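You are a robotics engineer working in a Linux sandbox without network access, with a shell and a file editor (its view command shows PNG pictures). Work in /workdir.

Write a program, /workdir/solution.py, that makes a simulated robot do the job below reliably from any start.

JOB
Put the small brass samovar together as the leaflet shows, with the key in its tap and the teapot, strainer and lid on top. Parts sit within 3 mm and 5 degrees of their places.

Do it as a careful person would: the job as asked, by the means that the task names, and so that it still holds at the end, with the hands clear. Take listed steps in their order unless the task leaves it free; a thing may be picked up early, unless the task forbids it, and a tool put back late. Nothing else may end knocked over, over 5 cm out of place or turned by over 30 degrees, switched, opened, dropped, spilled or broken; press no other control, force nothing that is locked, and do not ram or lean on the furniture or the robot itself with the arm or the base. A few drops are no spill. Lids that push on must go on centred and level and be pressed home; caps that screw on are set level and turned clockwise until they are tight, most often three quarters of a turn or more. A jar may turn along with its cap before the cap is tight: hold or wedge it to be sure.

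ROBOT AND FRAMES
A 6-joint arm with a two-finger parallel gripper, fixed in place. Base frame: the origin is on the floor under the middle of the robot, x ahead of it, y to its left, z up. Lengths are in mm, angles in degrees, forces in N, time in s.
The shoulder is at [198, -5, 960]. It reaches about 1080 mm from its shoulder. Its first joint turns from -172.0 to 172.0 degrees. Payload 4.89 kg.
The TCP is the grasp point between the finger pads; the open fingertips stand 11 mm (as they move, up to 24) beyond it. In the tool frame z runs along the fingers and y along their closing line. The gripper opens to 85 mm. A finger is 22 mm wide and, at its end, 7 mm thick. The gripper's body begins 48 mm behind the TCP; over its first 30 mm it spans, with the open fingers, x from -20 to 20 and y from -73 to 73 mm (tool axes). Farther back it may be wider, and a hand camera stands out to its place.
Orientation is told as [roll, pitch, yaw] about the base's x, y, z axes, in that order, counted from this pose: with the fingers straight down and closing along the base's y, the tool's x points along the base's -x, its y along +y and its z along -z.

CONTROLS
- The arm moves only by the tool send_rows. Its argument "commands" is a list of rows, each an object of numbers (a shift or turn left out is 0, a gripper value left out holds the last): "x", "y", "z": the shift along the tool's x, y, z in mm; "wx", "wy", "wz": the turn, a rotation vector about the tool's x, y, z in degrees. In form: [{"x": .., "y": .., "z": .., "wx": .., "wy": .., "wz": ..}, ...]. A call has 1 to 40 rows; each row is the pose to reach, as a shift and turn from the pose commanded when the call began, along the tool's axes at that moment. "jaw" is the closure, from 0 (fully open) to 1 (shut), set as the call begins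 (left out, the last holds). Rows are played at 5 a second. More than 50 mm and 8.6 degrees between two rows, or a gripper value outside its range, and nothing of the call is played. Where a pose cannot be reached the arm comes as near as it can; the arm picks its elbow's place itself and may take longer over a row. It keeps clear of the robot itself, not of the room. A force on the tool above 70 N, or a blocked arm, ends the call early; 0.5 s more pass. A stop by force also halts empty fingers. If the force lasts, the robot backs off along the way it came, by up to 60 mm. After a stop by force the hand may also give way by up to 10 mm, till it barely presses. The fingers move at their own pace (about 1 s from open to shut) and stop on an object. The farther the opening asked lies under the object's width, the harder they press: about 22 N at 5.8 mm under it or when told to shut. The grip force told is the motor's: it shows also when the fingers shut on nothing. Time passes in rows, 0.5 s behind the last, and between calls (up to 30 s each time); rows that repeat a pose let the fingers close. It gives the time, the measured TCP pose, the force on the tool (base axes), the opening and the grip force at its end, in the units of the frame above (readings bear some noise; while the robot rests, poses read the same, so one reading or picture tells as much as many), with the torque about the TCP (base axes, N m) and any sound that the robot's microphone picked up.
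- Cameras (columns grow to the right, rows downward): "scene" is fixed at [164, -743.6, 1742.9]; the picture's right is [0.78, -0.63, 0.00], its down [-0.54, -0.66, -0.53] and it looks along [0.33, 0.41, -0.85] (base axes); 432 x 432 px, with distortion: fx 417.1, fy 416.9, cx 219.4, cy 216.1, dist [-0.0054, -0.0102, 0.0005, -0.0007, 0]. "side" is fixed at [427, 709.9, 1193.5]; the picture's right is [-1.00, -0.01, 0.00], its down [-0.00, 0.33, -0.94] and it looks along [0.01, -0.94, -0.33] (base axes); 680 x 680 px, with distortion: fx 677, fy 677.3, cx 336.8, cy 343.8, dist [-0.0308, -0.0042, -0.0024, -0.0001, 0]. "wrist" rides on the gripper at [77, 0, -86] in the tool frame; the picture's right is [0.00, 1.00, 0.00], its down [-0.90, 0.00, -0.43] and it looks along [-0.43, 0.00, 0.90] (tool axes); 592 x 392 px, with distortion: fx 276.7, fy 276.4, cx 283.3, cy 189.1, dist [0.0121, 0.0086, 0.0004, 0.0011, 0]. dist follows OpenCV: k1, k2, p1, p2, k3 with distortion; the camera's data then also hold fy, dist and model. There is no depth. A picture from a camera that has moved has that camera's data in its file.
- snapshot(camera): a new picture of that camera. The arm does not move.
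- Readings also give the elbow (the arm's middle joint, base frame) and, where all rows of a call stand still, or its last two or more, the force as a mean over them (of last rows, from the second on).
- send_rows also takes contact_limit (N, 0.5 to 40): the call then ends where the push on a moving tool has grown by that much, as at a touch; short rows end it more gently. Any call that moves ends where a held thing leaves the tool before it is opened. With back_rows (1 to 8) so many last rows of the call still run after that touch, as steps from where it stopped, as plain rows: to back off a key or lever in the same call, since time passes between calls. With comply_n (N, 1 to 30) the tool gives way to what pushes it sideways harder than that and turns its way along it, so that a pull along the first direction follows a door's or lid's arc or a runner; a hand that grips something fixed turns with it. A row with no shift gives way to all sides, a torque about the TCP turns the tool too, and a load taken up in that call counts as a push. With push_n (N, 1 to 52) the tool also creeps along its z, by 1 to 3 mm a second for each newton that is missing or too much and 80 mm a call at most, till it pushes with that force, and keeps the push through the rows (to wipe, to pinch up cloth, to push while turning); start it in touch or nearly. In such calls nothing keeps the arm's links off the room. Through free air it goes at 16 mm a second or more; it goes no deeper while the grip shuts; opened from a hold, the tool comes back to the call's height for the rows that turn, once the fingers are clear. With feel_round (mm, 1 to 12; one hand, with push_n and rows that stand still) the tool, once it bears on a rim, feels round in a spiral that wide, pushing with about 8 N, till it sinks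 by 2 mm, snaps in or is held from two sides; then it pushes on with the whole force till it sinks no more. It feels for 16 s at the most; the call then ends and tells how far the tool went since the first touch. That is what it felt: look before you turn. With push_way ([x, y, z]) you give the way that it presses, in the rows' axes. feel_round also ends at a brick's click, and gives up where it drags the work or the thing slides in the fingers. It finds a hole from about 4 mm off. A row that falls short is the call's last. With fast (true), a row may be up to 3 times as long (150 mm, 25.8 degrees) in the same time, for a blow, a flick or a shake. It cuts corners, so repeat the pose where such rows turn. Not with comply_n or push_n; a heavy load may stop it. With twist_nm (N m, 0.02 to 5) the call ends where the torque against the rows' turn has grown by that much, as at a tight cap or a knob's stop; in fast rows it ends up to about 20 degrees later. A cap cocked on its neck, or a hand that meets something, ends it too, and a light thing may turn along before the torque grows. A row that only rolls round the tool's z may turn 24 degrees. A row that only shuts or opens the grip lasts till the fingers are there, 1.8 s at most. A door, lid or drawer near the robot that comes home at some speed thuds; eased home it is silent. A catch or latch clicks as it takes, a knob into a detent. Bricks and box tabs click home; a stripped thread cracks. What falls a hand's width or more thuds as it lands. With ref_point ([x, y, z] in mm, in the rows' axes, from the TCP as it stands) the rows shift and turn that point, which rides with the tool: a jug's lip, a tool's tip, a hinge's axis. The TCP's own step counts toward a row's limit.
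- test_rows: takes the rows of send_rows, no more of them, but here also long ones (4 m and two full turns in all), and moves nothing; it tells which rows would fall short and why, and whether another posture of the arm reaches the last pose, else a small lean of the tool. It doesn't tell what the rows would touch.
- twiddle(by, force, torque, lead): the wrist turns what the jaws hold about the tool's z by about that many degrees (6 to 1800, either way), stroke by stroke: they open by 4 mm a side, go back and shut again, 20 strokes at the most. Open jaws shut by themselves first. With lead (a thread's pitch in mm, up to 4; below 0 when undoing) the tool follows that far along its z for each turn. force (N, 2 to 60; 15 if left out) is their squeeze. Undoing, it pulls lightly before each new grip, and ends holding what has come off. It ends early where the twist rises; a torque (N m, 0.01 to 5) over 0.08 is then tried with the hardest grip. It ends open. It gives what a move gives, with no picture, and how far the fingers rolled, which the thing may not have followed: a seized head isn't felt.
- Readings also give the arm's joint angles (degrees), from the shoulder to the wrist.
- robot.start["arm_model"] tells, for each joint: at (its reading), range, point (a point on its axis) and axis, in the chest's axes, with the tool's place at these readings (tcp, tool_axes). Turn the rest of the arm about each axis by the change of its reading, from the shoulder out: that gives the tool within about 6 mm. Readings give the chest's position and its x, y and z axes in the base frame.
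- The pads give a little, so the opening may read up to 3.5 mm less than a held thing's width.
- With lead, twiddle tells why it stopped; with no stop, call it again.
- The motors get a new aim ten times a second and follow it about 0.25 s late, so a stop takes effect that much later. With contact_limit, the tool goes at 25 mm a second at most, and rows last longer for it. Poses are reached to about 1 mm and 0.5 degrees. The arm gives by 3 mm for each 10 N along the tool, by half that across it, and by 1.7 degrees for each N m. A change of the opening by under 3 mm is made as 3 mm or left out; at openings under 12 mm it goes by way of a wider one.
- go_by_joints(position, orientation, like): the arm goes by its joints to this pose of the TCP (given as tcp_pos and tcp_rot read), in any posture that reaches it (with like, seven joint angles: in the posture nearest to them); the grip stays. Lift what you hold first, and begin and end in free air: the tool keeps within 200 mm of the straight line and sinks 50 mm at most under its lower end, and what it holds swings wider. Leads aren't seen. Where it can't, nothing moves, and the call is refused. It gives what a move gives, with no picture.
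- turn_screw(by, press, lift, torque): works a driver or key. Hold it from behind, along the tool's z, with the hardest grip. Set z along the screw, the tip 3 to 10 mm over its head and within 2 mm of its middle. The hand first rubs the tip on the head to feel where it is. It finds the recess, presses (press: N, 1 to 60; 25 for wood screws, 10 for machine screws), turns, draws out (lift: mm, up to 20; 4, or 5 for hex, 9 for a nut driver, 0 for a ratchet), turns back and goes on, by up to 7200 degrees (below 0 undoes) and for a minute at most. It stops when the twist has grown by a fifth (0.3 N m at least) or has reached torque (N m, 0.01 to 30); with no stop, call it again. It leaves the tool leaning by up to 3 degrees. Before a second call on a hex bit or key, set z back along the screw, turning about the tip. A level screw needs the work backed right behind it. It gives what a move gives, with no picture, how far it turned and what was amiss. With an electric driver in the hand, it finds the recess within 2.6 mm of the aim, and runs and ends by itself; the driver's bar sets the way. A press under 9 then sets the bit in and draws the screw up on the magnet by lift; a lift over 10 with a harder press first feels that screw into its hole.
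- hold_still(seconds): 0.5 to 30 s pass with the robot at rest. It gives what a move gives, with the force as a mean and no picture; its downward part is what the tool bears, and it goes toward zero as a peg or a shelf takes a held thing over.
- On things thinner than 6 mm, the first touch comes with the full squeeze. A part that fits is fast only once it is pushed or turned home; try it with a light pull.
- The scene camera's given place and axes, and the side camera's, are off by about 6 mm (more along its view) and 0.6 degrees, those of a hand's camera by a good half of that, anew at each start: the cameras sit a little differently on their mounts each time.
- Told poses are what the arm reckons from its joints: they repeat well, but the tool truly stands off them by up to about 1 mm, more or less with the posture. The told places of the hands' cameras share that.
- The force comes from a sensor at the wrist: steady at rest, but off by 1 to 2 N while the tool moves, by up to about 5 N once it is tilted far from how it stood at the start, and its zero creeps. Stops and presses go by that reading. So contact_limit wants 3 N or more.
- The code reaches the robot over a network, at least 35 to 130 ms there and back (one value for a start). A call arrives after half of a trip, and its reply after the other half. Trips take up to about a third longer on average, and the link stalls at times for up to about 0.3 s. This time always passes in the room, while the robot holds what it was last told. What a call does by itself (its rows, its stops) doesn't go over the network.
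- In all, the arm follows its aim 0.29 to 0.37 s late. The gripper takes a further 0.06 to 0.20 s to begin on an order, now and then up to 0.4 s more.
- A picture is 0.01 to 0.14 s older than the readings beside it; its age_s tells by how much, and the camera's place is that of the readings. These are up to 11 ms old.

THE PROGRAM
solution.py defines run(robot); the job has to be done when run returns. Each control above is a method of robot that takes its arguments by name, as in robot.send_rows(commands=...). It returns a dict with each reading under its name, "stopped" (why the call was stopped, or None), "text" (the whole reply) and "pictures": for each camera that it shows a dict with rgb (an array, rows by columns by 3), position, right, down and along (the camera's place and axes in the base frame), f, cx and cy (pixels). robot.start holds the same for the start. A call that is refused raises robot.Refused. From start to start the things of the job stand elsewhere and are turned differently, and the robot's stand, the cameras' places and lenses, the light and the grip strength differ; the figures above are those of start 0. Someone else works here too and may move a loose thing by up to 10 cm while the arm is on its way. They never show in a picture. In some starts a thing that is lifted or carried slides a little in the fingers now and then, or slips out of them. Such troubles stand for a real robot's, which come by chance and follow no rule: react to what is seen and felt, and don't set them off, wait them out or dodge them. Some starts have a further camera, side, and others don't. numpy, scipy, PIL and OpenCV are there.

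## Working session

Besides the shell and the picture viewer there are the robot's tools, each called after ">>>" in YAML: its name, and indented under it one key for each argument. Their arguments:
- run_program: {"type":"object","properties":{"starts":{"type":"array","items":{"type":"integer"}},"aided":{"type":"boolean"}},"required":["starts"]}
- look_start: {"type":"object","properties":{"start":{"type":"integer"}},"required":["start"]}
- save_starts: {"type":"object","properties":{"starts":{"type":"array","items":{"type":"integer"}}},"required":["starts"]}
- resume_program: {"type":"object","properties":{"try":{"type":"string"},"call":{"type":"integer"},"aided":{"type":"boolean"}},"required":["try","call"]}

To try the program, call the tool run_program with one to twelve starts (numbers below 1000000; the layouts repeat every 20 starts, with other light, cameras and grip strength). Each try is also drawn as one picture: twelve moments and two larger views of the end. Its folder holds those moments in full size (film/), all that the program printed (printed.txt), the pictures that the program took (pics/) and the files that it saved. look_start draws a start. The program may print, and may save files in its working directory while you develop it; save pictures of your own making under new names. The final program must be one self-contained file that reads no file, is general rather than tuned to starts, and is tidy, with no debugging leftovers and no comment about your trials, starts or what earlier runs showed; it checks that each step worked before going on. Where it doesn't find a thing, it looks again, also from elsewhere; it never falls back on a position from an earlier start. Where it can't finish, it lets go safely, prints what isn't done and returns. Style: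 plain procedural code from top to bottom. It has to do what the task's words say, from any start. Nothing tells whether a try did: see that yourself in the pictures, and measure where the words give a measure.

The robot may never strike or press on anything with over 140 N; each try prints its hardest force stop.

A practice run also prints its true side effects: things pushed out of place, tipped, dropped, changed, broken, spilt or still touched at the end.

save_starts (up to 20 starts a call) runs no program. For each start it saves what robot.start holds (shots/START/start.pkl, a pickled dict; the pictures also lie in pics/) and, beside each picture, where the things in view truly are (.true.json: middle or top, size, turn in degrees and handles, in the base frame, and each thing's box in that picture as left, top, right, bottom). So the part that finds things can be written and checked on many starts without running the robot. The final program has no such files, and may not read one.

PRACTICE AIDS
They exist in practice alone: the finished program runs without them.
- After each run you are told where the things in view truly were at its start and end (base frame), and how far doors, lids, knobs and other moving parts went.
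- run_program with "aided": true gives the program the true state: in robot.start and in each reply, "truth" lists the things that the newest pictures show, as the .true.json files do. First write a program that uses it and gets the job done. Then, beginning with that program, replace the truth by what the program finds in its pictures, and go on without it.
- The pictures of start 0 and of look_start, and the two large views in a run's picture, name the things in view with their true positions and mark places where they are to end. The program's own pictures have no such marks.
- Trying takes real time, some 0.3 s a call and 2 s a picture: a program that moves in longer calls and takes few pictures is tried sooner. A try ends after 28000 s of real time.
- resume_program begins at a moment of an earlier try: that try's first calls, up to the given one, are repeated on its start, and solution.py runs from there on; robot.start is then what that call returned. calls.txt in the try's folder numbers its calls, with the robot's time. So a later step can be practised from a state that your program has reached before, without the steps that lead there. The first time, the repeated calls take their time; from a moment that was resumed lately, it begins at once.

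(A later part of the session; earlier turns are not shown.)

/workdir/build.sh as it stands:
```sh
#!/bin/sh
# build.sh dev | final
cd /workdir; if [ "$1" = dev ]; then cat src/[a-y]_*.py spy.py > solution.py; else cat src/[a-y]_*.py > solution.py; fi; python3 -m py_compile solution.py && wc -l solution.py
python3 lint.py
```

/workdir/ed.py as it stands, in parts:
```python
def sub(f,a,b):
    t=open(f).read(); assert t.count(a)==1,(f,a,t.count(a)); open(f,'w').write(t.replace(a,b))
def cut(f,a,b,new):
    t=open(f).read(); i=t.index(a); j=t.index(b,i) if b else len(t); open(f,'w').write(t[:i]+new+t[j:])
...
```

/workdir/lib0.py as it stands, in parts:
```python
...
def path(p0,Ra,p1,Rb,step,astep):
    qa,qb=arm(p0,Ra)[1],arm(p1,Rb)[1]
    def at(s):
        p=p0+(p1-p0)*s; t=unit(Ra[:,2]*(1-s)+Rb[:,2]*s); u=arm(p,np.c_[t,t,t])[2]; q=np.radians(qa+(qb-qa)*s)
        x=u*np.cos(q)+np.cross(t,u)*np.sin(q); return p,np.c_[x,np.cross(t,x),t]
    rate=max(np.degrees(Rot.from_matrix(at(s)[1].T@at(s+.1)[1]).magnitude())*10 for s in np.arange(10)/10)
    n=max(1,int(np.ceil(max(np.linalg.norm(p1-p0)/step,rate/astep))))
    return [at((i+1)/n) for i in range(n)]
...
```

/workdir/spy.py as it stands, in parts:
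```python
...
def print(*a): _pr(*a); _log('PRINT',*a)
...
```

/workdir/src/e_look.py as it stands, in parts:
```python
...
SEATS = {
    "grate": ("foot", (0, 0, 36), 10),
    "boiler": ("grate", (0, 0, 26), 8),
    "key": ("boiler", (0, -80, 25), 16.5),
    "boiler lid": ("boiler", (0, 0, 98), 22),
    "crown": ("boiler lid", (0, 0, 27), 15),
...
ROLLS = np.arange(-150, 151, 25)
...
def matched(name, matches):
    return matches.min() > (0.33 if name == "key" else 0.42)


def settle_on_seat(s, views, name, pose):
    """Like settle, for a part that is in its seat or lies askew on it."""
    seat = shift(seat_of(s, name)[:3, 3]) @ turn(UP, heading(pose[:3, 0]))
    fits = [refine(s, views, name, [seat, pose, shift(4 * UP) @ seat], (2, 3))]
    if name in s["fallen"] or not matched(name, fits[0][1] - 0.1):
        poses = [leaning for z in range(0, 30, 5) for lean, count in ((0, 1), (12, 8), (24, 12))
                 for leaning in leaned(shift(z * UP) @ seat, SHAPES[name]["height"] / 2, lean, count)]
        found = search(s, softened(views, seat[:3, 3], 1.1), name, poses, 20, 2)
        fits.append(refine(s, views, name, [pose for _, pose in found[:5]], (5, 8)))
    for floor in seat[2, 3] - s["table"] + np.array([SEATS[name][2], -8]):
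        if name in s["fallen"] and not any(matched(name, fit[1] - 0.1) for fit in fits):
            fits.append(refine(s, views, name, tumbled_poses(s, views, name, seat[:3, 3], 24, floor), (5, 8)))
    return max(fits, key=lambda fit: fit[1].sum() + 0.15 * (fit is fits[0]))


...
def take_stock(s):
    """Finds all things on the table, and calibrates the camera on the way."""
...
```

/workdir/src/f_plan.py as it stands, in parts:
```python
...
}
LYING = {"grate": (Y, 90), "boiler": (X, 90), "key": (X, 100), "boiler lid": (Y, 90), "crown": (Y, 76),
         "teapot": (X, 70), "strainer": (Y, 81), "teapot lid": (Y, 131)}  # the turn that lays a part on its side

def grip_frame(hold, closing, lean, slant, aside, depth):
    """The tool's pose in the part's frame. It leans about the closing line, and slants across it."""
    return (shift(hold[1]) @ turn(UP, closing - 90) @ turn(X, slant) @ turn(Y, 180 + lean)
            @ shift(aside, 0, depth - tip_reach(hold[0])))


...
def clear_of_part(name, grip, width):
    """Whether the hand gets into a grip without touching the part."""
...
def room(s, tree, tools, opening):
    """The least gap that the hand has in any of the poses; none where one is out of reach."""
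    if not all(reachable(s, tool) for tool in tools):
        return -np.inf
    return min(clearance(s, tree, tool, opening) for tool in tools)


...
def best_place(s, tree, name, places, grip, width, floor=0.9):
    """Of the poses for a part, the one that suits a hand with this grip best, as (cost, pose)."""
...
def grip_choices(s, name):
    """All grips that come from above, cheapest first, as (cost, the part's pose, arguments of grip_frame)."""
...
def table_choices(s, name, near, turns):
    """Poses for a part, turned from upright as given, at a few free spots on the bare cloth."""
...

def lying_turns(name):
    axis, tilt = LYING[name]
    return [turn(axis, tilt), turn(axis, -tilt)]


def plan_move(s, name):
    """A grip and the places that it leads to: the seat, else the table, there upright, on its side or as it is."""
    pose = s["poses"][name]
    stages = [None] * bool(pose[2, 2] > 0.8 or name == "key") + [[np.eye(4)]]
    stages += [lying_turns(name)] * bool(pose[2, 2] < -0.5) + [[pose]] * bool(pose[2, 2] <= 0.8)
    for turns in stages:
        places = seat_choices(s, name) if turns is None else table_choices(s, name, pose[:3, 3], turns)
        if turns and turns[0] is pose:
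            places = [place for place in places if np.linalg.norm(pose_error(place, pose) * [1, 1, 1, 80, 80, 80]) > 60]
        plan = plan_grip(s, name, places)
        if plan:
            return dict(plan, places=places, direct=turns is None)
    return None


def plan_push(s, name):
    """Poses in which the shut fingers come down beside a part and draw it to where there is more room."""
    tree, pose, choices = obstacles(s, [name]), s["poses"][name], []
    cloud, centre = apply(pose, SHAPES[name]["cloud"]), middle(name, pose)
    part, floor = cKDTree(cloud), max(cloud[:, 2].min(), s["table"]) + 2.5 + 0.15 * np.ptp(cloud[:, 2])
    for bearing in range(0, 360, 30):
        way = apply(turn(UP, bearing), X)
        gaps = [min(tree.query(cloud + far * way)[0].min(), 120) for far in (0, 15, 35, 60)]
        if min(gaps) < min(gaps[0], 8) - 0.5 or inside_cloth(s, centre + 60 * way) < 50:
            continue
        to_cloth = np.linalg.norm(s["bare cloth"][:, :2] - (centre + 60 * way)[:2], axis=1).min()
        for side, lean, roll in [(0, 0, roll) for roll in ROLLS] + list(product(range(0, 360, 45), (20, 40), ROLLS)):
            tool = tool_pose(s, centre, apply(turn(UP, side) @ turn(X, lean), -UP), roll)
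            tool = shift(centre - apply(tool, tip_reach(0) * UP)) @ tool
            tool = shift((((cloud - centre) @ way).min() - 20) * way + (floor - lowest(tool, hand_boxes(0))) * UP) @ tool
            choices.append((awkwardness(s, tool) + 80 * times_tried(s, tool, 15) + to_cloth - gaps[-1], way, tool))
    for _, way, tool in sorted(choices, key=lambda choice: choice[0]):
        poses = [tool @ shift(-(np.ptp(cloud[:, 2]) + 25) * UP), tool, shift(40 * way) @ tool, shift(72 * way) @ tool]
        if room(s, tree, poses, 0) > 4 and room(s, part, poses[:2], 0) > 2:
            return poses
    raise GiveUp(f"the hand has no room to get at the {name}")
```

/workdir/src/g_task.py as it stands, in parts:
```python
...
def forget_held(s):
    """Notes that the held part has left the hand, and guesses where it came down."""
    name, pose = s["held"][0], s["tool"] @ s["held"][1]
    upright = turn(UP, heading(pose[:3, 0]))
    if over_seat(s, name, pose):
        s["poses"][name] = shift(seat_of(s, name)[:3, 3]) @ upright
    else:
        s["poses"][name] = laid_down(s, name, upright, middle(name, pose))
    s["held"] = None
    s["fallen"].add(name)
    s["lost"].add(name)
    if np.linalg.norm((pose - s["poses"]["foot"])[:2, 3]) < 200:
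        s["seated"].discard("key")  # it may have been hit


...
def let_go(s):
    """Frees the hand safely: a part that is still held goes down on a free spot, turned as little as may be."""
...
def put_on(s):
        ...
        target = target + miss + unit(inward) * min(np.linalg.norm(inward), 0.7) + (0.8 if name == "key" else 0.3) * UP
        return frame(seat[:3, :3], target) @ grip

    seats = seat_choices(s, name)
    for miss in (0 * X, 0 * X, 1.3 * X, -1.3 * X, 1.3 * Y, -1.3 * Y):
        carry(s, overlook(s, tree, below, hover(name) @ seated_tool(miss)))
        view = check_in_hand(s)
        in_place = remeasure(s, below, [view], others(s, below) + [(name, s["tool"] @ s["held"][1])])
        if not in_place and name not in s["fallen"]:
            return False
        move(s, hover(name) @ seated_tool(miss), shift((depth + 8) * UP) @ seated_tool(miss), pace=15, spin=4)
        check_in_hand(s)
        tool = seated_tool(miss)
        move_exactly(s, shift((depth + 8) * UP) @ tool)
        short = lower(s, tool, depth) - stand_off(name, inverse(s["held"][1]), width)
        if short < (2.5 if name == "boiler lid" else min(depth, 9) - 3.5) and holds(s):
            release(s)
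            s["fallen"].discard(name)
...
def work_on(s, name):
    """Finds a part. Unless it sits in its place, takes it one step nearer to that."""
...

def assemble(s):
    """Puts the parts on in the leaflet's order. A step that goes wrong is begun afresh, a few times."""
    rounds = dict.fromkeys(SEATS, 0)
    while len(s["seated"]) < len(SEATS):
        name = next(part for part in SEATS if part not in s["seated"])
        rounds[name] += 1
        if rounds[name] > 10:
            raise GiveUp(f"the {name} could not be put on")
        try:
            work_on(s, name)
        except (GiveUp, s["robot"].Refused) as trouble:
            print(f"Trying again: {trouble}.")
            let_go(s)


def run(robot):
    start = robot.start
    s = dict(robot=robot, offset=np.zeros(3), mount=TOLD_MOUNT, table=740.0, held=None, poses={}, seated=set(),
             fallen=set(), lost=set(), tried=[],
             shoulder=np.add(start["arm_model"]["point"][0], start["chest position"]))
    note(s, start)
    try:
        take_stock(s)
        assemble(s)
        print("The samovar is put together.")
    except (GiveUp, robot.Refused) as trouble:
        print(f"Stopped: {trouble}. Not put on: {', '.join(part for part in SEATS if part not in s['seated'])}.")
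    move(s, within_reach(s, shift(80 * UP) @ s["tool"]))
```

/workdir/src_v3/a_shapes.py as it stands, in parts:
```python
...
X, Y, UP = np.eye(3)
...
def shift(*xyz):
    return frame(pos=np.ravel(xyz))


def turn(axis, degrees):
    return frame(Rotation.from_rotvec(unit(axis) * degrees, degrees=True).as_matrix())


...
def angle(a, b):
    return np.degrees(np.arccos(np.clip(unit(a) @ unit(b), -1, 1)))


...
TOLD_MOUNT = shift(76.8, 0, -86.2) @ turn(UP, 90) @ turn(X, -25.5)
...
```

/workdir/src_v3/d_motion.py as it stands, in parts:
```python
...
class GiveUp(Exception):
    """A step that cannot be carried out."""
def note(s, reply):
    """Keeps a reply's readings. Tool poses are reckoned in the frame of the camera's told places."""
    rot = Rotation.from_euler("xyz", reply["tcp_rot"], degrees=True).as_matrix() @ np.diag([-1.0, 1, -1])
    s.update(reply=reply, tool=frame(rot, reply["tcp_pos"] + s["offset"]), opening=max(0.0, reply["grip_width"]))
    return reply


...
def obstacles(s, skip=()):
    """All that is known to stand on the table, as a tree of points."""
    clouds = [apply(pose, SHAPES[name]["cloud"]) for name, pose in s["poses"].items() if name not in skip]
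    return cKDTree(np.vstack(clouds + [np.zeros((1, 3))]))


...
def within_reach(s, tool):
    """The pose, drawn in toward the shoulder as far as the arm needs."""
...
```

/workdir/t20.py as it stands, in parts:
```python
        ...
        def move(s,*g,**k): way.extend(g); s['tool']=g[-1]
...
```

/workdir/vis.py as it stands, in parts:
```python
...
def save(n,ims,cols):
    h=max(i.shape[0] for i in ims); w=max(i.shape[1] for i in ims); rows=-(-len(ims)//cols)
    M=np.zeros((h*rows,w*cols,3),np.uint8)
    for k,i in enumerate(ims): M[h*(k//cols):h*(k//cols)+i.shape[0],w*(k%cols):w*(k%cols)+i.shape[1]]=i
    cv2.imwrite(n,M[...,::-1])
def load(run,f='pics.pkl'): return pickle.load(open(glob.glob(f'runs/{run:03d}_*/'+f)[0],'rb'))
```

```bash
cd /workdir && cat src/b_fit.py; cat t21.py; cat resume.py; cat ed.py
```

```text
# ---------------------------------------------------------------- pictures and pose fitting

def camera_pose(picture):
    axes = Rotation.from_matrix(np.c_[picture["right"], picture["down"], picture["along"]])
    return frame(axes.as_matrix(), picture["position"])


def make_view(picture, told_mount, opening):
    """An undistorted hand-camera picture with the tool pose at which it was taken."""
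    lens = np.array([[picture["f"], 0, picture["cx"]], [0, picture.get("fy", picture["f"]), picture["cy"]], [0, 0, 1]])
    image = np.asarray(picture["rgb"], np.float32)
    grid = cv2.initUndistortRectifyMap(lens, np.array(picture.get("dist", np.zeros(5)), float), None, lens,
                                       image.shape[1::-1], cv2.CV_32FC1)
    image = cv2.remap(image, *grid, cv2.INTER_CUBIC, borderMode=cv2.BORDER_REPLICATE)
    image = cv2.GaussianBlur(image, (0, 0), 0.6)
    dy, dx = np.gradient(image, axis=(0, 1))
    xx, yy, xy = (dx * dx).sum(2), (dy * dy).sum(2), (dx * dy).sum(2)
    edges = np.dstack([xx - yy, 2 * xy]) / (xx + yy + 9 ** 2)[..., None]  # edge directions as doubled angles
    return dict(image=image, edges=edges, focal=lens[[0, 1], [0, 1]], middle=lens[:2, 2],
                tool=camera_pose(picture) @ inverse(told_mount), opening=opening)


def sample(image, pixels):
    return cv2.remap(image, np.float32(pixels), None, cv2.INTER_LINEAR)


def project(view, in_camera):
    return in_camera[..., :2] / np.maximum(in_camera[..., 2:], 1) * view["focal"] + view["middle"]


def in_picture(view, pixels, border):
    return ((pixels > border) & (pixels < np.array(view["image"].shape[1::-1]) - 1 - border)).all(-1)


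def in_sight(view, mount, points, blockers):
    """Which points (base frame) the camera sees past the fingers and the given (name, pose) parts."""
    camera = view["tool"] @ mount
    seen = in_picture(view, project(view, apply(inverse(camera), points)), 6)
    seen &= ~hidden_by_hand(view["opening"], apply(inverse(view["tool"]), points), mount[:3, 3])
    for name, pose in blockers:
        if seen.any():
            back = inverse(pose)
            seen[seen] = ~hidden_by_part(SHAPES[name], apply(back, points[seen]), apply(back, camera[:3, 3]))
    return seen


def visible_edges(view, mount, name, pose, others):
    """The part's edge points and tangents (its own frame) that show in a view."""
    points, tangents, outward = outline(SHAPES[name], apply(inverse(pose) @ view["tool"], mount[:3, 3]))
    seen = in_sight(view, mount, apply(pose, points + 1.1 * outward), [(name, pose), *others])
    return points[seen], tangents[seen]


def edge_pixels(view, to_camera, points, tangents):
    pixels = project(view, apply(to_camera, points))
    along = unit(project(view, apply(to_camera, points + 0.1 * tangents)) - pixels)
    return pixels, along[:, ::-1] * [1, -1]


def nearest_edges(view, pixels, normals, reach):
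    """Offset along each normal to the likeliest colour step within reach, and the step's strength."""
    steps = np.arange(-reach - 1, reach + 1.1, 0.5)
    line = pixels[:, None] + steps[:, None] * normals[:, None]
    profile = 0
    for aside in (-1.2, 0, 1.2):
        where = np.float32(line + aside * (normals[:, ::-1] * [1, -1])[:, None])
        profile += cv2.remap(view["image"], where, None, cv2.INTER_LINEAR, borderMode=cv2.BORDER_REPLICATE) / 3
    slope = np.linalg.norm(profile[:, 2:] - profile[:, :-2], axis=2)
    left, mid, right = slope[:, :-2], slope[:, 1:-1], slope[:, 2:]
    merit = ((mid >= left) & (mid > right)) * mid / (mid + 25) * np.exp(-(steps[2:-2] / reach) ** 2)
    rows, best = np.arange(len(pixels)), merit.argmax(1)
    left, mid, right = left[rows, best], mid[rows, best], right[rows, best]
    offset = steps[2:-2][best] + np.clip(0.25 * (right - left) / np.maximum(2 * mid - left - right, 1e-3), -0.25, 0.25)
    return offset, np.where(merit[rows, best] > 0, mid ** 2 / (mid ** 2 + 8 ** 2), 0)


def edge_scores(view, pixels, normals, shifts):
    """How well an outline lies on the picture's edges under each of the shifts."""
    doubled = np.c_[normals[:, 0] ** 2 - normals[:, 1] ** 2, 2 * normals[:, 0] * normals[:, 1]]
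    found = sample(view["edges"], np.float32(shifts)[:, None] + np.float32(pixels))
    return found.reshape(len(shifts), -1) @ np.float32(doubled).ravel() / len(pixels)


def common_shift(view, pixels, normals, reach):
    """Like nearest_edges, but the whole outline moves as one."""
    shifts = np.mgrid[-reach:reach + 1, -reach:reach + 1].reshape(2, -1).T
    scores = edge_scores(view, pixels, normals, shifts)
    best = (scores - 0.1 * ((shifts / reach) ** 2).sum(1) * scores.max()).argmax()
    return normals @ shifts[best], np.full(len(pixels), max(scores[best], 0) ** 2)


def nudge(step):
    return frame(Rotation.from_rotvec(step[3:]).as_matrix(), step[:3])


def pose_error(pose, reference):
    """Shift and rotation vector (radians) from reference to pose, in the reference's frame."""
    change = inverse(reference) @ pose
    return np.r_[change[:3, 3], Rotation.from_matrix(change[:3, :3]).as_rotvec()]


def edge_equations(view, mount, pose, points, tangents, reach):
    """Edge offsets in pixels, their strengths, and their derivatives by the part's and the camera's pose."""
    to_camera = inverse(view["tool"] @ mount) @ pose
    pixels, normals = edge_pixels(view, to_camera, points, tangents)
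    offset, strength = (common_shift if reach > 6 else nearest_edges)(view, pixels, normals, reach)
    p = apply(to_camera, points)
    pull = normals * view["focal"] / p[:, 2:]
    pull = np.c_[pull, -(pull * p[:, :2]).sum(1) / p[:, 2]]
    local = pull @ to_camera[:3, :3]
    return offset, strength, np.c_[local, np.cross(points, local), -pull, -np.cross(p, pull)]


def fit_pose(views, mount, name, pose, slack=(20, 20), others=(), reaches=(5, 4, 3, 2.5, 2, 1.5, 1.5),
             about=np.eye(4), free_mount=False):
    """Moves a part's model (and on request the camera's mount) until its edges lie on those in the views.

    slack tells how far the given pose is trusted, as (mm, degrees) or as six values along and about the
    axes of the frame "about" on the part. Returns the pose, each view's share of matching edges, and the mount.
    """
    slack = np.repeat(slack, 6 // len(slack)) * np.repeat([1, np.pi / 180], 3)
    trust = np.r_[slack, [5] * 3, [0.012] * 3] ** -2.0
    pose, back = pose @ about, inverse(about)
    first_pose, first_mount, count = pose, mount, 12 if free_mount else 6
    for k, reach in enumerate(reaches):
        if k % 3 == 0:
            edges = [visible_edges(view, mount, name, pose @ back, others) for view in views]
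        normal, right = np.diag(trust), -trust * np.r_[pose_error(pose, first_pose), pose_error(mount, first_mount)]
        matches = np.full(len(views), np.nan)
        for i, (view, (points, tangents)) in enumerate(zip(views, edges)):
            if len(points) >= 12:
                offset, weight, slopes = edge_equations(
                    view, mount, pose, apply(back, points), tangents @ about[:3, :3], reach)
                matches[i] = np.mean(weight * np.exp(-(offset / 0.9) ** 2))
                if reach <= 6:
                    weight = weight / (1 + (offset / (0.35 * reach)) ** 2) ** 2
                normal = normal + slopes.T @ (slopes * weight[:, None])
                right = right + slopes.T @ (weight * offset)
        step = np.linalg.solve(normal[:count, :count], right[:count])
        pose = pose @ nudge(step[:6])
        if free_mount:
            mount = mount @ nudge(step[6:])
    return pose @ back, matches, mount


def best_fit(views, mount, name, poses, slack, **options):
    """Fits the part from each of the poses. Returns the best pose and its matches (0 where it doesn't show)."""
    fits = [fit_pose(views, mount, name, pose, slack, **options)[:2] for pose in poses]
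    return max(((pose, np.nan_to_num(matches)) for pose, matches in fits), key=lambda fit: fit[1].sum())
# offline: plans for fallen parts lying at random
import sys,copy
exec(open('dev.py').read())
from multiprocessing import Pool
name=sys.argv[1].replace('_',' '); N=int(sys.argv[2]); mode=sys.argv[3]
def one(d):
    ST=pickle.load(open(d+'/states.pkl','rb')); rng=np.random.default_rng(len(d)+int(d[-1]))
    S=next((S for k,(n,S) in ST.items() if next(p for p in SEATS if p not in S['seated'])==name),None)
    if S is None: return
    out=[]
    for k in range(N):
        s=copy.deepcopy(S); s['tried']=[]; a,b=s['poses'][name][:2,3],s['poses']['foot'][:2,3]
        for _ in range(200):
            spot=a+rng.random()*(b-a)+rng.normal(0,50,2)
            t=lying_turns(name)[k%2] if mode=='lie' else turn(X,180)
            pose=laid_down(s,name,turn(UP,rng.uniform(0,360))@t,spot)
            if obstacles(s,[name]).query(apply(pose,SHAPES[name]['cloud']))[0].min()>8 and inside_cloth(s,spot)>20 and not over_seat(s,name,pose): break
        s['poses'][name]=pose; t0=time.time(); txt=f"gap{obstacles(s,[name]).query(apply(pose,SHAPES[name]['cloud']))[0].min():.0f}"
        for step in range(5):
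            if name=='boiler': choose_tap_heading(s)
            plan=plan_move(s,name)
            if not plan:
                try: P=plan_push(s,name)
                except GiveUp: txt+=f" NONE {np.round(s['poses'][name][:2,3])} foot {np.round(b)}"; break
                s['poses'][name]=shift(.8*(P[3]-P[1])[:3,3])@s['poses'][name]; txt+=f" NUDGE lean {angle(P[1][:3,2],-UP):.0f}"; continue
            place=best_place(s,obstacles(s,[name]),name,plan['places'],plan['grip'],plan['hold'][0])[1]
            tool=plan['pose']@plan['grip']
            txt+=f" [{'SEAT' if plan['direct'] else 'tilt%.0f'%angle(place[:3,2],UP)} pick {angle(tool[:3,2],-UP):.0f}{'^' if tool[2,0]>0 else 'v'} place {angle((place@plan['grip'])[:3,2],-UP):.0f} w{plan['hold'][0]} d{plan['depth']} c{plan['cost']:.0f}]"
            if plan['direct'] or place[2,2]>.99: break
            s['poses'][name]=place
        out.append(txt+f" {time.time()-t0:.0f}s")
    print(d,*out,sep='\n   ',flush=True)
Pool(2).map(one,['runs/'+a for a in sys.argv[4:]],1)
# resume.py TRYDIR CALL : builds dev solution that resumes at add_part(CALL)
import sys,pickle,base64,os
os.system('./build.sh dev'); st=pickle.load(open(f'runs/{sys.argv[1]}/states.pkl','rb'))[int(sys.argv[2])]
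t=open('solution.py').read().replace('#RESUME#','_RESUME='+repr(base64.b64encode(pickle.dumps(st)))); open('solution.py','w').write(t); print('call',st[0])
def sub(f,a,b):
    t=open(f).read(); assert t.count(a)==1,(f,a,t.count(a)); open(f,'w').write(t.replace(a,b))
def cut(f,a,b,new):
    t=open(f).read(); i=t.index(a); j=t.index(b,i) if b else len(t); open(f,'w').write(t[:i]+new+t[j:])
A,B,C,D,E,F,G=['src/'+n for n in('a_shapes.py','b_fit.py','c_find.py','d_motion.py','e_look.py','f_plan.py','g_task.py')]
```

```bash
cd /workdir && export OMP_NUM_THREADS=1 OPENBLAS_NUM_THREADS=1 && cat dev.py && cat t22.py && cat > t28.py <<'EOF'
import sys,copy
exec(open('dev.py').read())
ST=pickle.load(open('runs/027_start180/states.pkl','rb'))
print(list(ST))
k=[k for k in ST if k>=465][0]
# state after the locate: take the next state's pose
s=copy.deepcopy(ST[k][1]); name='teapot lid'
print({n:np.round(p[:3,3]) for n,p in s['poses'].items()})
pose=s['poses'][name]; print(np.round(pose,2), s['shoulder'])
places=table_choices(s,name,pose[:3,3],[np.eye(4)]); print(len(places),{tuple(np.round(p[:2,3])) for p in places})
tree=obstacles(s,[name]); from collections import Counter; C=Counter()
for cost,p,choice in grip_choices(s,name):
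    grip,width=grip_frame(*choice),choice[0][0]
    if abs(choice[2])>72: C['lean']+=1; continue
    r=room(s,tree,[p@grip],width+4)
    if r<1.5: C['room',np.isfinite(r),width]+=1; continue
    if not clear_of_part(name,grip,width): C['part',width]+=1; continue
    b=best_place(s,tree,name,places,grip,width)[0]
    C['place',np.isfinite(b),width]+=1
    print(choice[1:],width,round(r,1),b)
print(C)
EOF
python3 t28.py | tail -30
```

```text
import glob, pickle, time
for f in sorted(glob.glob('/workdir/src/[a-y]_*.py')): exec(compile(open(f).read(),f,'exec'))
from vis import save, load
TN={'samovar foot':'foot','fire grate':'grate','samovar boiler':'boiler','tap key':'key','boiler lid':'boiler lid','teapot crown':'crown','small rose teapot':'teapot','tea strainer':'strainer','small rose teapot lid':'teapot lid','foot':'foot','boiler':'boiler','teapot':'teapot','teapot lid':'teapot lid'}
def truth_pose(t):
    n=TN[t['name']]; off={'boiler':[0,24.5],'teapot':[4,0]}.get(n,[0,0])
    return shift(t['centre'])@turn(UP,t['yaw'])@shift(*off,-t['size'][2]/2)
def start_mount(st):
    m=st['arm_model']; tool=frame(np.array(m['tool_axes']).T,st['tcp_pos']); return inverse(tool)@camera_pose(st['pictures']['wrist'])
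def draw(view,mount,items,centre=None,half=90,size=440,others=(),dots=True):
    cam=inverse(view['tool']@mount)
    n,pose=items[0]
    c=project(view,apply(cam@pose,[0,0,SHAPES[n]['height']*.6])) if centre is None else np.array(centre,float)
    s=size/(2*half); M=np.array([[s,0,size/2-s*c[0]],[0,s,size/2-s*c[1]]])
    im=np.uint8(np.clip(cv2.warpAffine(view['image'],M,(size,size),flags=cv2.INTER_CUBIC),0,255))
    for n,pose in items if dots else []:
        P,T=visible_edges(view,mount,n,pose,others)
        for p in project(view,apply(cam@pose,P)): cv2.circle(im,tuple(np.int32(np.round((p@M[:,:2].T+M[:,2])*16))),14,(255,0,255),-1,cv2.LINE_AA,4)
    return im
import sys,copy
exec(open('dev.py').read())
ST=pickle.load(open('runs/023_start18/states.pkl','rb')); s=ST[117][1]; name='key'
tree=obstacles(s,[name]); print(np.round(s['poses']['key'],2))
R=[]
for cost,pose,ch in grip_choices(s,name):
    t=pose@grip_frame(*ch); R.append((round(clearance(s,tree,t,34),1),reachable(s,t),ch[1:],np.round(arm_posture(t,s['shoulder'])[:2])))
print(len(R)); 
for r in sorted(R,key=lambda r:-r[0])[:8]: print(r)
[28, 41, 67, 71, 97, 101, 118, 156, 160, 177, 181, 209, 213, 240, 244, 270, 274, 291, 295, 299, 325, 344, 372, 376, 393, 397, 423, 444, 465, 487, 507, 528, 549, 570]
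{'leaflet': array([ 839., -262.,  743.]), 'foot': array([ 617., -257.,  740.]), 'holder': array([439., -47., 749.]), 'grate': array([ 618., -258.,  776.]), 'boiler': array([ 617., -257.,  802.]), 'key': array([ 541., -231.,  826.]), 'boiler lid': array([ 617., -258.,  900.]), 'crown': array([ 617., -258.,  926.]), 'teapot': array([ 617., -257.,  954.]), 'strainer': array([ 617., -258.,  983.]), 'teapot lid': array([ 484., -152.,  764.])}
[[ 1.0000e-02  1.0000e+00  0.0000e+00  4.8417e+02]
 [ 6.6000e-01 -1.0000e-02  7.5000e-01 -1.5207e+02]
 [ 7.5000e-01 -0.0000e+00 -6.6000e-01  7.6429e+02]
 [ 0.0000e+00  0.0000e+00  0.0000e+00  1.0000e+00]] [ 6.000e+01 -1.000e-01  9.599e+02]
36 {(np.float64(476.0), np.float64(-316.0)), (np.float64(484.0), np.float64(-140.0)), (np.float64(708.0), np.float64(36.0))}
(90, -70, 0, 6, np.float64(12.0)) 50 1.8 inf
(90, -70, 0, 6, np.float64(11.0)) 50 2.3 inf
(90, -70, 0, 6, np.float64(9.5)) 50 3.0 inf
(90, -70, 0, 6, np.float64(7.0)) 50 4.1 inf
(90, -70, 0, 6, np.float64(4.0)) 50 2.1 inf
(90, -70, 0, 6, np.float64(4.0)) 50 5.5 inf
(90, -65, 0, 6, np.float64(4.0)) 50 2.0 inf
(90, -70, 0, 6, np.float64(2.0)) 50 3.0 inf
(90, -70, 0, 6, np.float64(2.0)) 50 6.4 inf
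(90, -65, 0, 6, np.float64(2.0)) 50 2.8 inf
Counter({'lean': 2465, ('room', np.True_, 50): 62, ('place', np.False_, 50): 10, ('room', np.True_, 14): 3})
```

```bash
cd /workdir && export OMP_NUM_THREADS=1 OPENBLAS_NUM_THREADS=1 && timeout 550 python3 t21.py teapot_lid 3 lie 026_start170 026_start171 026_start172 026_start173 | cut -c1-260
```

```text
runs/026_start170
   gap47 [tilt131 pick 29^ place 29 w50 d12.0 c170] [tilt131 pick 1^ place 1 w50 d7.0 c116] [tilt131 pick 1^ place 1 w50 d7.0 c114] [tilt131 pick 1^ place 1 w50 d7.0 c114] [tilt131 pick 1^ place 1 w50 d7.0 c114] 59s
   gap201 [tilt131 pick 21^ place 21 w50 d7.0 c135] [tilt131 pick 1^ place 1 w50 d7.0 c114] [tilt131 pick 1^ place 1 w50 d7.0 c114] [tilt131 pick 1^ place 1 w50 d7.0 c114] [tilt131 pick 1^ place 1 w50 d7.0 c114] 41s
   gap301 NONE [ 797. -807.] foot [ 657. -191.] 4s
runs/026_start171
   gap161 [tilt131 pick 1^ place 1 w50 d7.0 c115] [tilt131 pick 1^ place 1 w50 d7.0 c113] [tilt131 pick 1^ place 1 w50 d7.0 c113] [tilt131 pick 1^ place 1 w50 d7.0 c113] [tilt131 pick 1^ place 1 w50 d7.0 c113] 43s
   gap10 [tilt131 pick 22v place 4 w50 d6.5 c196] [tilt131 pick 1v place 1 w50 d7.0 c119] [tilt131 pick 1v place 1 w50 d7.0 c119] [tilt131 pick 1v place 1 w50 d7.0 c119] [tilt131 pick 1v place 1 w50 d7.0 c119] 92s
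   gap39 [tilt131 pick 11v place 11 w50 d7.0 c128] [tilt131 pick 1v place 1 w50 d7.0 c119] [tilt131 pick 1v place 1 w50 d7.0 c119] [tilt131 pick 1v place 1 w50 d7.0 c119] [tilt131 pick 1v place 1 w50 d7.0 c119] 101s
runs/026_start173
   gap101 [tilt131 pick 1v place 1 w50 d7.0 c116] [tilt131 pick 1v place 1 w50 d7.0 c117] [tilt131 pick 1v place 1 w50 d7.0 c117] [tilt131 pick 1v place 1 w50 d7.0 c117] [tilt131 pick 1v place 1 w50 d7.0 c117] 78s
   gap187 [tilt131 pick 1v place 1 w50 d7.0 c116] [tilt131 pick 1v place 1 w50 d7.0 c117] [tilt131 pick 1v place 1 w50 d7.0 c117] [tilt131 pick 1v place 1 w50 d7.0 c117] [tilt131 pick 1v place 1 w50 d7.0 c117] 85s
   gap72 [tilt131 pick 19v place 19 w50 d7.0 c152] [tilt131 pick 1^ place 1 w50 d7.0 c114] [tilt131 pick 1^ place 1 w50 d7.0 c114] [tilt131 pick 1^ place 1 w50 d7.0 c114] [tilt131 pick 1^ place 1 w50 d7.0 c114] 59s
```

```bash
cd /workdir && cp -r src src_v4 && cat > /tmp/e1.py <<'EOF'
import sys; sys.path.insert(0,'/workdir')
from ed import *
cut(F,'LYING = {','\n\n\ndef grip_frame','''# The axis about which a part tips, its tilt when it lies, and a tilt from which it drops back onto its base.
TIPPING = {"grate": (Y, 90, 30), "boiler": (X, 90, 10), "key": (X, 100, 0), "boiler lid": (Y, 90, 40),
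           "crown": (Y, 76, 25), "teapot": (X, 70, 15), "strainer": (Y, 81, 20), "teapot lid": (Y, 131, 45)}''')
cut(F,'def lying_turns','    for turns in stages','''def plan_move(s, name):
    """A grip and the places that it leads to: the seat, else the table, there as nearly upright as may be."""
    pose, (axis, lying, leaning) = s["poses"][name], TIPPING[name]
    tilt = angle(pose[:3, 2], UP)
    stages = [None] * bool(tilt < 37 or name == "key") + [[np.eye(4)]]
    stages += [[turn(axis, less), turn(axis, -less)] for less in (leaning, lying) if 0 < less < tilt - 25]
    stages += [[pose]] * bool(tilt >= 37)
''')
sub(F,'product(range(0, 360, 45), (20, 40), ROLLS)','product(range(0, 360, 45), (20, 40, 54), ROLLS)')
sub(E,'''        if name in s["fallen"] and not any(matched(name, fit[1] - 0.1) for fit in fits):''','''        if name in s["fallen"] - {"key"} and not any(matched(name, fit[1] - 0.1) for fit in fits):''')
EOF
python3 /tmp/e1.py && grep -n "LYING\|lying_turns" src/*.py t21.py
python3 - <<'EOF'
t=open('/workdir/t21.py').read()
t=t.replace("lying_turns(name)[k%2]","turn(TIPPING[name][0],TIPPING[name][1]*(1-2*(k%2)))").replace("place[2,2]>.99: break","angle(place[:3,2],UP)<TIPPING[name][2]+2: break")
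open('/workdir/t21.py','w').write(t)
EOF
export OMP_NUM_THREADS=1 OPENBLAS_NUM_THREADS=1 && timeout 550 python3 t21.py teapot_lid 4 lie 026_start170 026_start171 026_start172 026_start173 | cut -c1-260
```

```text
t21.py:15:            t=lying_turns(name)[k%2] if mode=='lie' else turn(X,180)
runs/026_start171
   gap161 [tilt45 pick 56^ place 30 w50 d9.5 c133] 18s
   gap10 [tilt45 pick 33v place 65 w50 d2.0 c250] 14s
   gap39 [tilt45 pick 66^ place 20 w50 d12.0 c121] 40s
   gap153 [tilt45 pick 56^ place 30 w50 d9.5 c136] 21s
runs/026_start170
   gap47 [tilt131 pick 21v place 19 w50 d9.0 c176] [tilt45 pick 51^ place 35 w50 d7.0 c144] 51s
   gap201 [tilt45 pick 56^ place 30 w50 d9.5 c136] 18s
   gap301 NONE [ 797. -807.] foot [ 657. -191.] 5s
   gap23 [tilt45 pick 37v place 60 w50 d4.5 c243] 61s
runs/026_start172
   gap143 [tilt45 pick 41v place 45 w50 d7.0 c157] 38s
   gap179 [tilt45 pick 66^ place 20 w50 d12.0 c121] 19s
   gap173 [tilt45 pick 56^ place 30 w50 d9.5 c140] 21s
   gap71 [tilt45 pick 41v place 55 w50 d4.5 c229] 31s
runs/026_start173
   gap101 [tilt45 pick 56^ place 30 w50 d9.5 c136] 16s
   gap187 [tilt45 pick 56^ place 30 w50 d9.5 c137] 15s
   gap72 [tilt131 pick 19v place 19 w50 d7.0 c151] [tilt131 pick 1^ place 1 w50 d7.0 c113] [tilt45 pick 54^ place 40 w50 d4.5 c263] 52s
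   gap247 [tilt45 pick 36v place 50 w50 d12.0 c160] 16s
```

```bash
cd /workdir && export OMP_NUM_THREADS=1 OPENBLAS_NUM_THREADS=1 && (for p in grate crown strainer teapot boiler_lid boiler; do echo "== $p lie"; timeout 900 python3 t21.py $p 3 lie 026_start174 026_start175; done; for p in grate crown strainer boiler_lid; do echo "== $p down"; timeout 900 python3 t21.py $p 2 down 026_start176 026_start177; done) > /tmp/t21_all.txt 2>&1; cut -c1-230 /tmp/t21_all.txt
```

```text
Still running in the background as job /tmp/bash_jobs.1000/ad2756a3d635 (pid 8317).
```

```bash
cd /workdir && cat > /tmp/e2.py <<'EOF'
import sys; sys.path.insert(0,'/workdir')
from ed import *
sub(G,'''    s["lost"].add(name)
    if np.linalg.norm((pose - s["poses"]["foot"])[:2, 3]) < 200:''','''    s["lost"].add(name)
    s["doubted"].discard(name)
    if np.linalg.norm((pose - s["poses"]["foot"])[:2, 3]) < 200:''')
sub(G,'''        if not in_place and name not in s["fallen"]:
            return False''','''        if not in_place and name not in s["doubted"]:
            s["doubted"].add(name)
            return False''')
cut(G,'def assemble(s):',None,'''def assemble(s):
    """Puts the parts on in the leaflet's order. A step that goes wrong is begun afresh, a few times."""
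    rounds, troubles = dict.fromkeys(SEATS, 0), []
    while len(s["seated"]) < len(SEATS):
        name = next(part for part in SEATS if part not in s["seated"])
        if rounds[name] == 14 or len(troubles) > 3 and len(set(troubles[-4:])) == 1:
            raise GiveUp(f"the {name} could not be put on")
        try:
            work_on(s, name)
            troubles = []
        except (GiveUp, s["robot"].Refused) as trouble:
            print(f"Trying again: {trouble}.")
            troubles.append(str(trouble))
            let_go(s)
        rounds[name] += name not in s["seated"]


def run(robot):
    start = robot.start
    s = dict(
        robot=robot, offset=np.zeros(3), mount=TOLD_MOUNT, table=740.0,
        shoulder=np.add(start["arm_model"]["point"][0], start["chest position"]),
        poses={},  # of all known things that are not in the hand
        held=None,  # name and pose, in the tool frame, of the part in the hand
        seated=set(),  # parts that were seen to sit in their places
        fallen=set(),  # parts that may lie any way up
        lost=set(),  # parts whose place is only guessed
        doubted=set(),  # parts for which the samovar was sought anew
        tried=[])  # tool poses that did not lead to a grip
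    note(s, start)
    try:
        take_stock(s)
        assemble(s)
        print("The samovar is put together.")
    except (GiveUp, robot.Refused) as trouble:
        print(f"Stopped: {trouble}. Not put on: {', '.join(part for part in SEATS if part not in s['seated'])}.")
    move(s, within_reach(s, shift(80 * UP) @ s["tool"]))
''')
EOF
python3 /tmp/e2.py; ./build.sh final; ls runs | grep start19$; ls shots/19/pics 2>/dev/null
```

```text
1655 solution.py
dups [] unused []
shadow visible_edges {'others'}
shadow fit_pose {'others'}
unused local let_go {None}
long [510, 955, 1376, 1379]
018_start19
000_scene.json
000_scene.png
000_scene.true.json
000_side.json
000_side.png
000_side.true.json
000_wrist.json
000_wrist.png
000_wrist.true.json
```

```bash
cd /workdir && cut -c1-230 /tmp/t21_all.txt; python3 - <<'EOF'
from PIL import Image
ims=[Image.open(f'/workdir/shots/19/pics/000_{c}.png').convert('RGB') for c in('scene','wrist','side')]
W=sum(i.width for i in ims); o=Image.new('RGB',(W,680)); x=0
for i in ims: o.paste(i,(x,0)); x+=i.width
o.save('/tmp/s19.png')
EOF
ls runs/018_start19 runs/018_start19/pics | head -30
```

```text
== grate lie
runs/026_start175
   gap92 [tilt0 pick 65^ place 25 w56 d15.0 c60] 8s
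   gap64 [tilt30 pick 0v place 60 w56 d15.0 c67] 9s
   gap111 [tilt0 pick 60^ place 30 w56 d15.0 c62] 9s
runs/026_start174
   gap36 [tilt0 pick 25v place 65 w56 d15.0 c83] 17s
   gap29 [tilt0 pick 29v place 65 w56 d7.0 c155] 22s
   gap19 [tilt0 pick 30v place 60 w56 d15.0 c80] 17s
== crown lie
runs/026_start174
   gap71 [tilt0 pick 66^ place 10 w59 d20.0 c47] 7s
   gap35 [tilt0 pick 66^ place 10 w59 d20.0 c47] 9s
   gap21 [tilt0 pick 66^ place 10 w59 d20.0 c50] 7s
runs/026_start175
   gap27 [tilt25 pick 15v place 50 w59 d20.0 c103] 15s
   gap63 [tilt0 pick 66^ place 10 w59 d20.0 c47] 3s
   gap19 [tilt25 pick 14^ place 65 w59 d12.0 c116] 7s
== strainer lie
runs/026_start174
   gap100 [tilt0 pick 41^ place 40 w49 d12.0 c70] 16s
   gap74 [tilt0 pick 66^ place 15 w49 d12.0 c56] 13s
   gap30 [tilt0 pick 66^ place 15 w49 d9.5 c88] 8s
runs/026_start175
   gap42 [tilt0 pick 66^ place 15 w49 d12.0 c60] 21s
   gap93 [tilt0 pick 21v place 65 w49 d12.0 c110] 11s
   gap88 [tilt0 pick 56^ place 25 w49 d12.0 c62] 26s
== teapot lie
runs/026_start174
   gap57 [tilt0 pick 41^ place 30 w48 d4.0 c176] 17s
   gap61 [tilt0 pick 55v place 15 w48 d4.0 c166] 9s
   gap13 [tilt0 pick 20v place 55 w48 d4.0 c189] 14s
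runs/026_start175
   gap95 [tilt0 pick 60^ place 10 w48 d6.5 c151] 10s
   gap77 [tilt0 pick 15v place 65 w48 d4.0 c215] 19s
   gap43 [tilt0 pick 41^ place 30 w48 d4.0 c175] 11s
== boiler_lid lie
runs/026_start175
   gap87 [tilt0 pick 65v place 25 w14 d10.0 c60] 18s
   gap64 [tilt0 pick 65v place 25 w14 d10.0 c59] 12s
   gap81 [tilt0 pick 55^ place 35 w14 d10.0 c60] 12s
runs/026_start174
   gap53 [tilt0 pick 55^ place 35 w14 d10.0 c61] 15s
   gap13 [tilt0 pick 65v place 25 w14 d10.0 c60] 11s
   gap22 [tilt0 pick 65^ place 25 w14 d2.0 c171] 21s
== boiler lie
runs/026_start175
   gap27 [tilt10 pick 21^ place 65 w35 d20.0 c84] 51s
   gap15 [tilt0 pick 60^ place 30 w35 d20.0 c64] 9s
   gap90 [tilt0 pick 33^ place 60 w35 d20.0 c81] 12s
runs/026_start174
   gap9 [tilt10 pick 15^ place 65 w35 d20.0 c81] 52s
   gap52 [tilt0 pick 35^ place 55 w35 d20.0 c71] 15s
   gap17 [tilt0 pick 65^ place 25 w35 d20.0 c56] 7s
== grate down
runs/026_start177
   gap30 [tilt90 pick 65^ place 25 w56 d15.0 c134] [tilt0 pick 65^ place 25 w56 d15.0 c58] 28s
   gap40 [tilt90 pick 65^ place 25 w56 d15.0 c133] [tilt0 pick 60^ place 30 w56 d15.0 c61] 27s
runs/026_start176
   gap108 [tilt90 pick 65^ place 25 w56 d15.0 c133] [tilt0 pick 60^ place 30 w56 d15.0 c61] 27s
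   gap41 [tilt90 pick 65^ place 25 w56 d15.0 c136] [tilt0 pick 55^ place 35 w56 d15.0 c65] 31s
== crown down
runs/026_start176
   gap28 [tilt76 pick 65^ place 39 w47 d15.0 c145] [tilt0 pick 66^ place 10 w59 d20.0 c45] 92s
   gap39 [tilt76 pick 65^ place 39 w47 d15.0 c145] [tilt0 pick 66^ place 10 w59 d20.0 c45] 19s
runs/026_start177
   gap9 [tilt76 pick 65^ place 39 w47 d15.0 c147] [tilt0 pick 66^ place 10 w59 d20.0 c45] 203s
   gap205 [tilt76 pick 65^ place 39 w47 d15.0 c144] [tilt0 pick 36^ place 40 w59 d20.0 c65] 15s
== strainer down
runs/026_start176
   gap41 [tilt81 pick 65^ place 34 w40 d14.0 c144] [tilt0 pick 43^ place 40 w49 d12.0 c105] 137s
   gap84 [tilt81 pick 65^ place 34 w40 d14.0 c143] [tilt0 pick 66^ place 15 w49 d12.0 c55] 23s
runs/026_start177
   gap102 [tilt81 pick 65^ place 34 w40 d14.0 c143] [tilt0 pick 56^ place 25 w49 d12.0 c57] 30s
   gap36 [tilt81 pick 65^ place 34 w40 d14.0 c144] [tilt0 pick 66^ place 15 w49 d12.0 c56] 148s
== boiler_lid down
runs/026_start177
   gap71 NUDGE lean 0 NUDGE lean 0 NUDGE lean 0 NUDGE lean 0 NUDGE lean 0 92s
   gap76 NUDGE lean 0 NUDGE lean 0 NUDGE lean 0 NUDGE lean 0 NUDGE lean 0 98s
runs/026_start176
   gap30 NUDGE lean 40 NUDGE lean 0 NUDGE lean 0 NUDGE lean 0 NUDGE lean 0 120s
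   gap19 NUDGE lean 0 NUDGE lean 0 NUDGE lean 0 NUDGE lean 0 NUDGE lean 0 84s
runs/018_start19:
calls.txt
film
film.png
log.txt
pics
pics.pkl
printed.txt
solution.py
states.pkl

runs/018_start19/pics:
000_scene.json
000_scene.png
000_side.json
000_side.png
000_wrist.json
000_wrist.png
003_wrist.json
003_wrist.png
006_wrist.json
006_wrist.png
008_wrist.json
008_wrist.png
010_wrist.json
010_wrist.png
013_wrist.json
013_wrist.png
015_wrist.json
015_wrist.png
```

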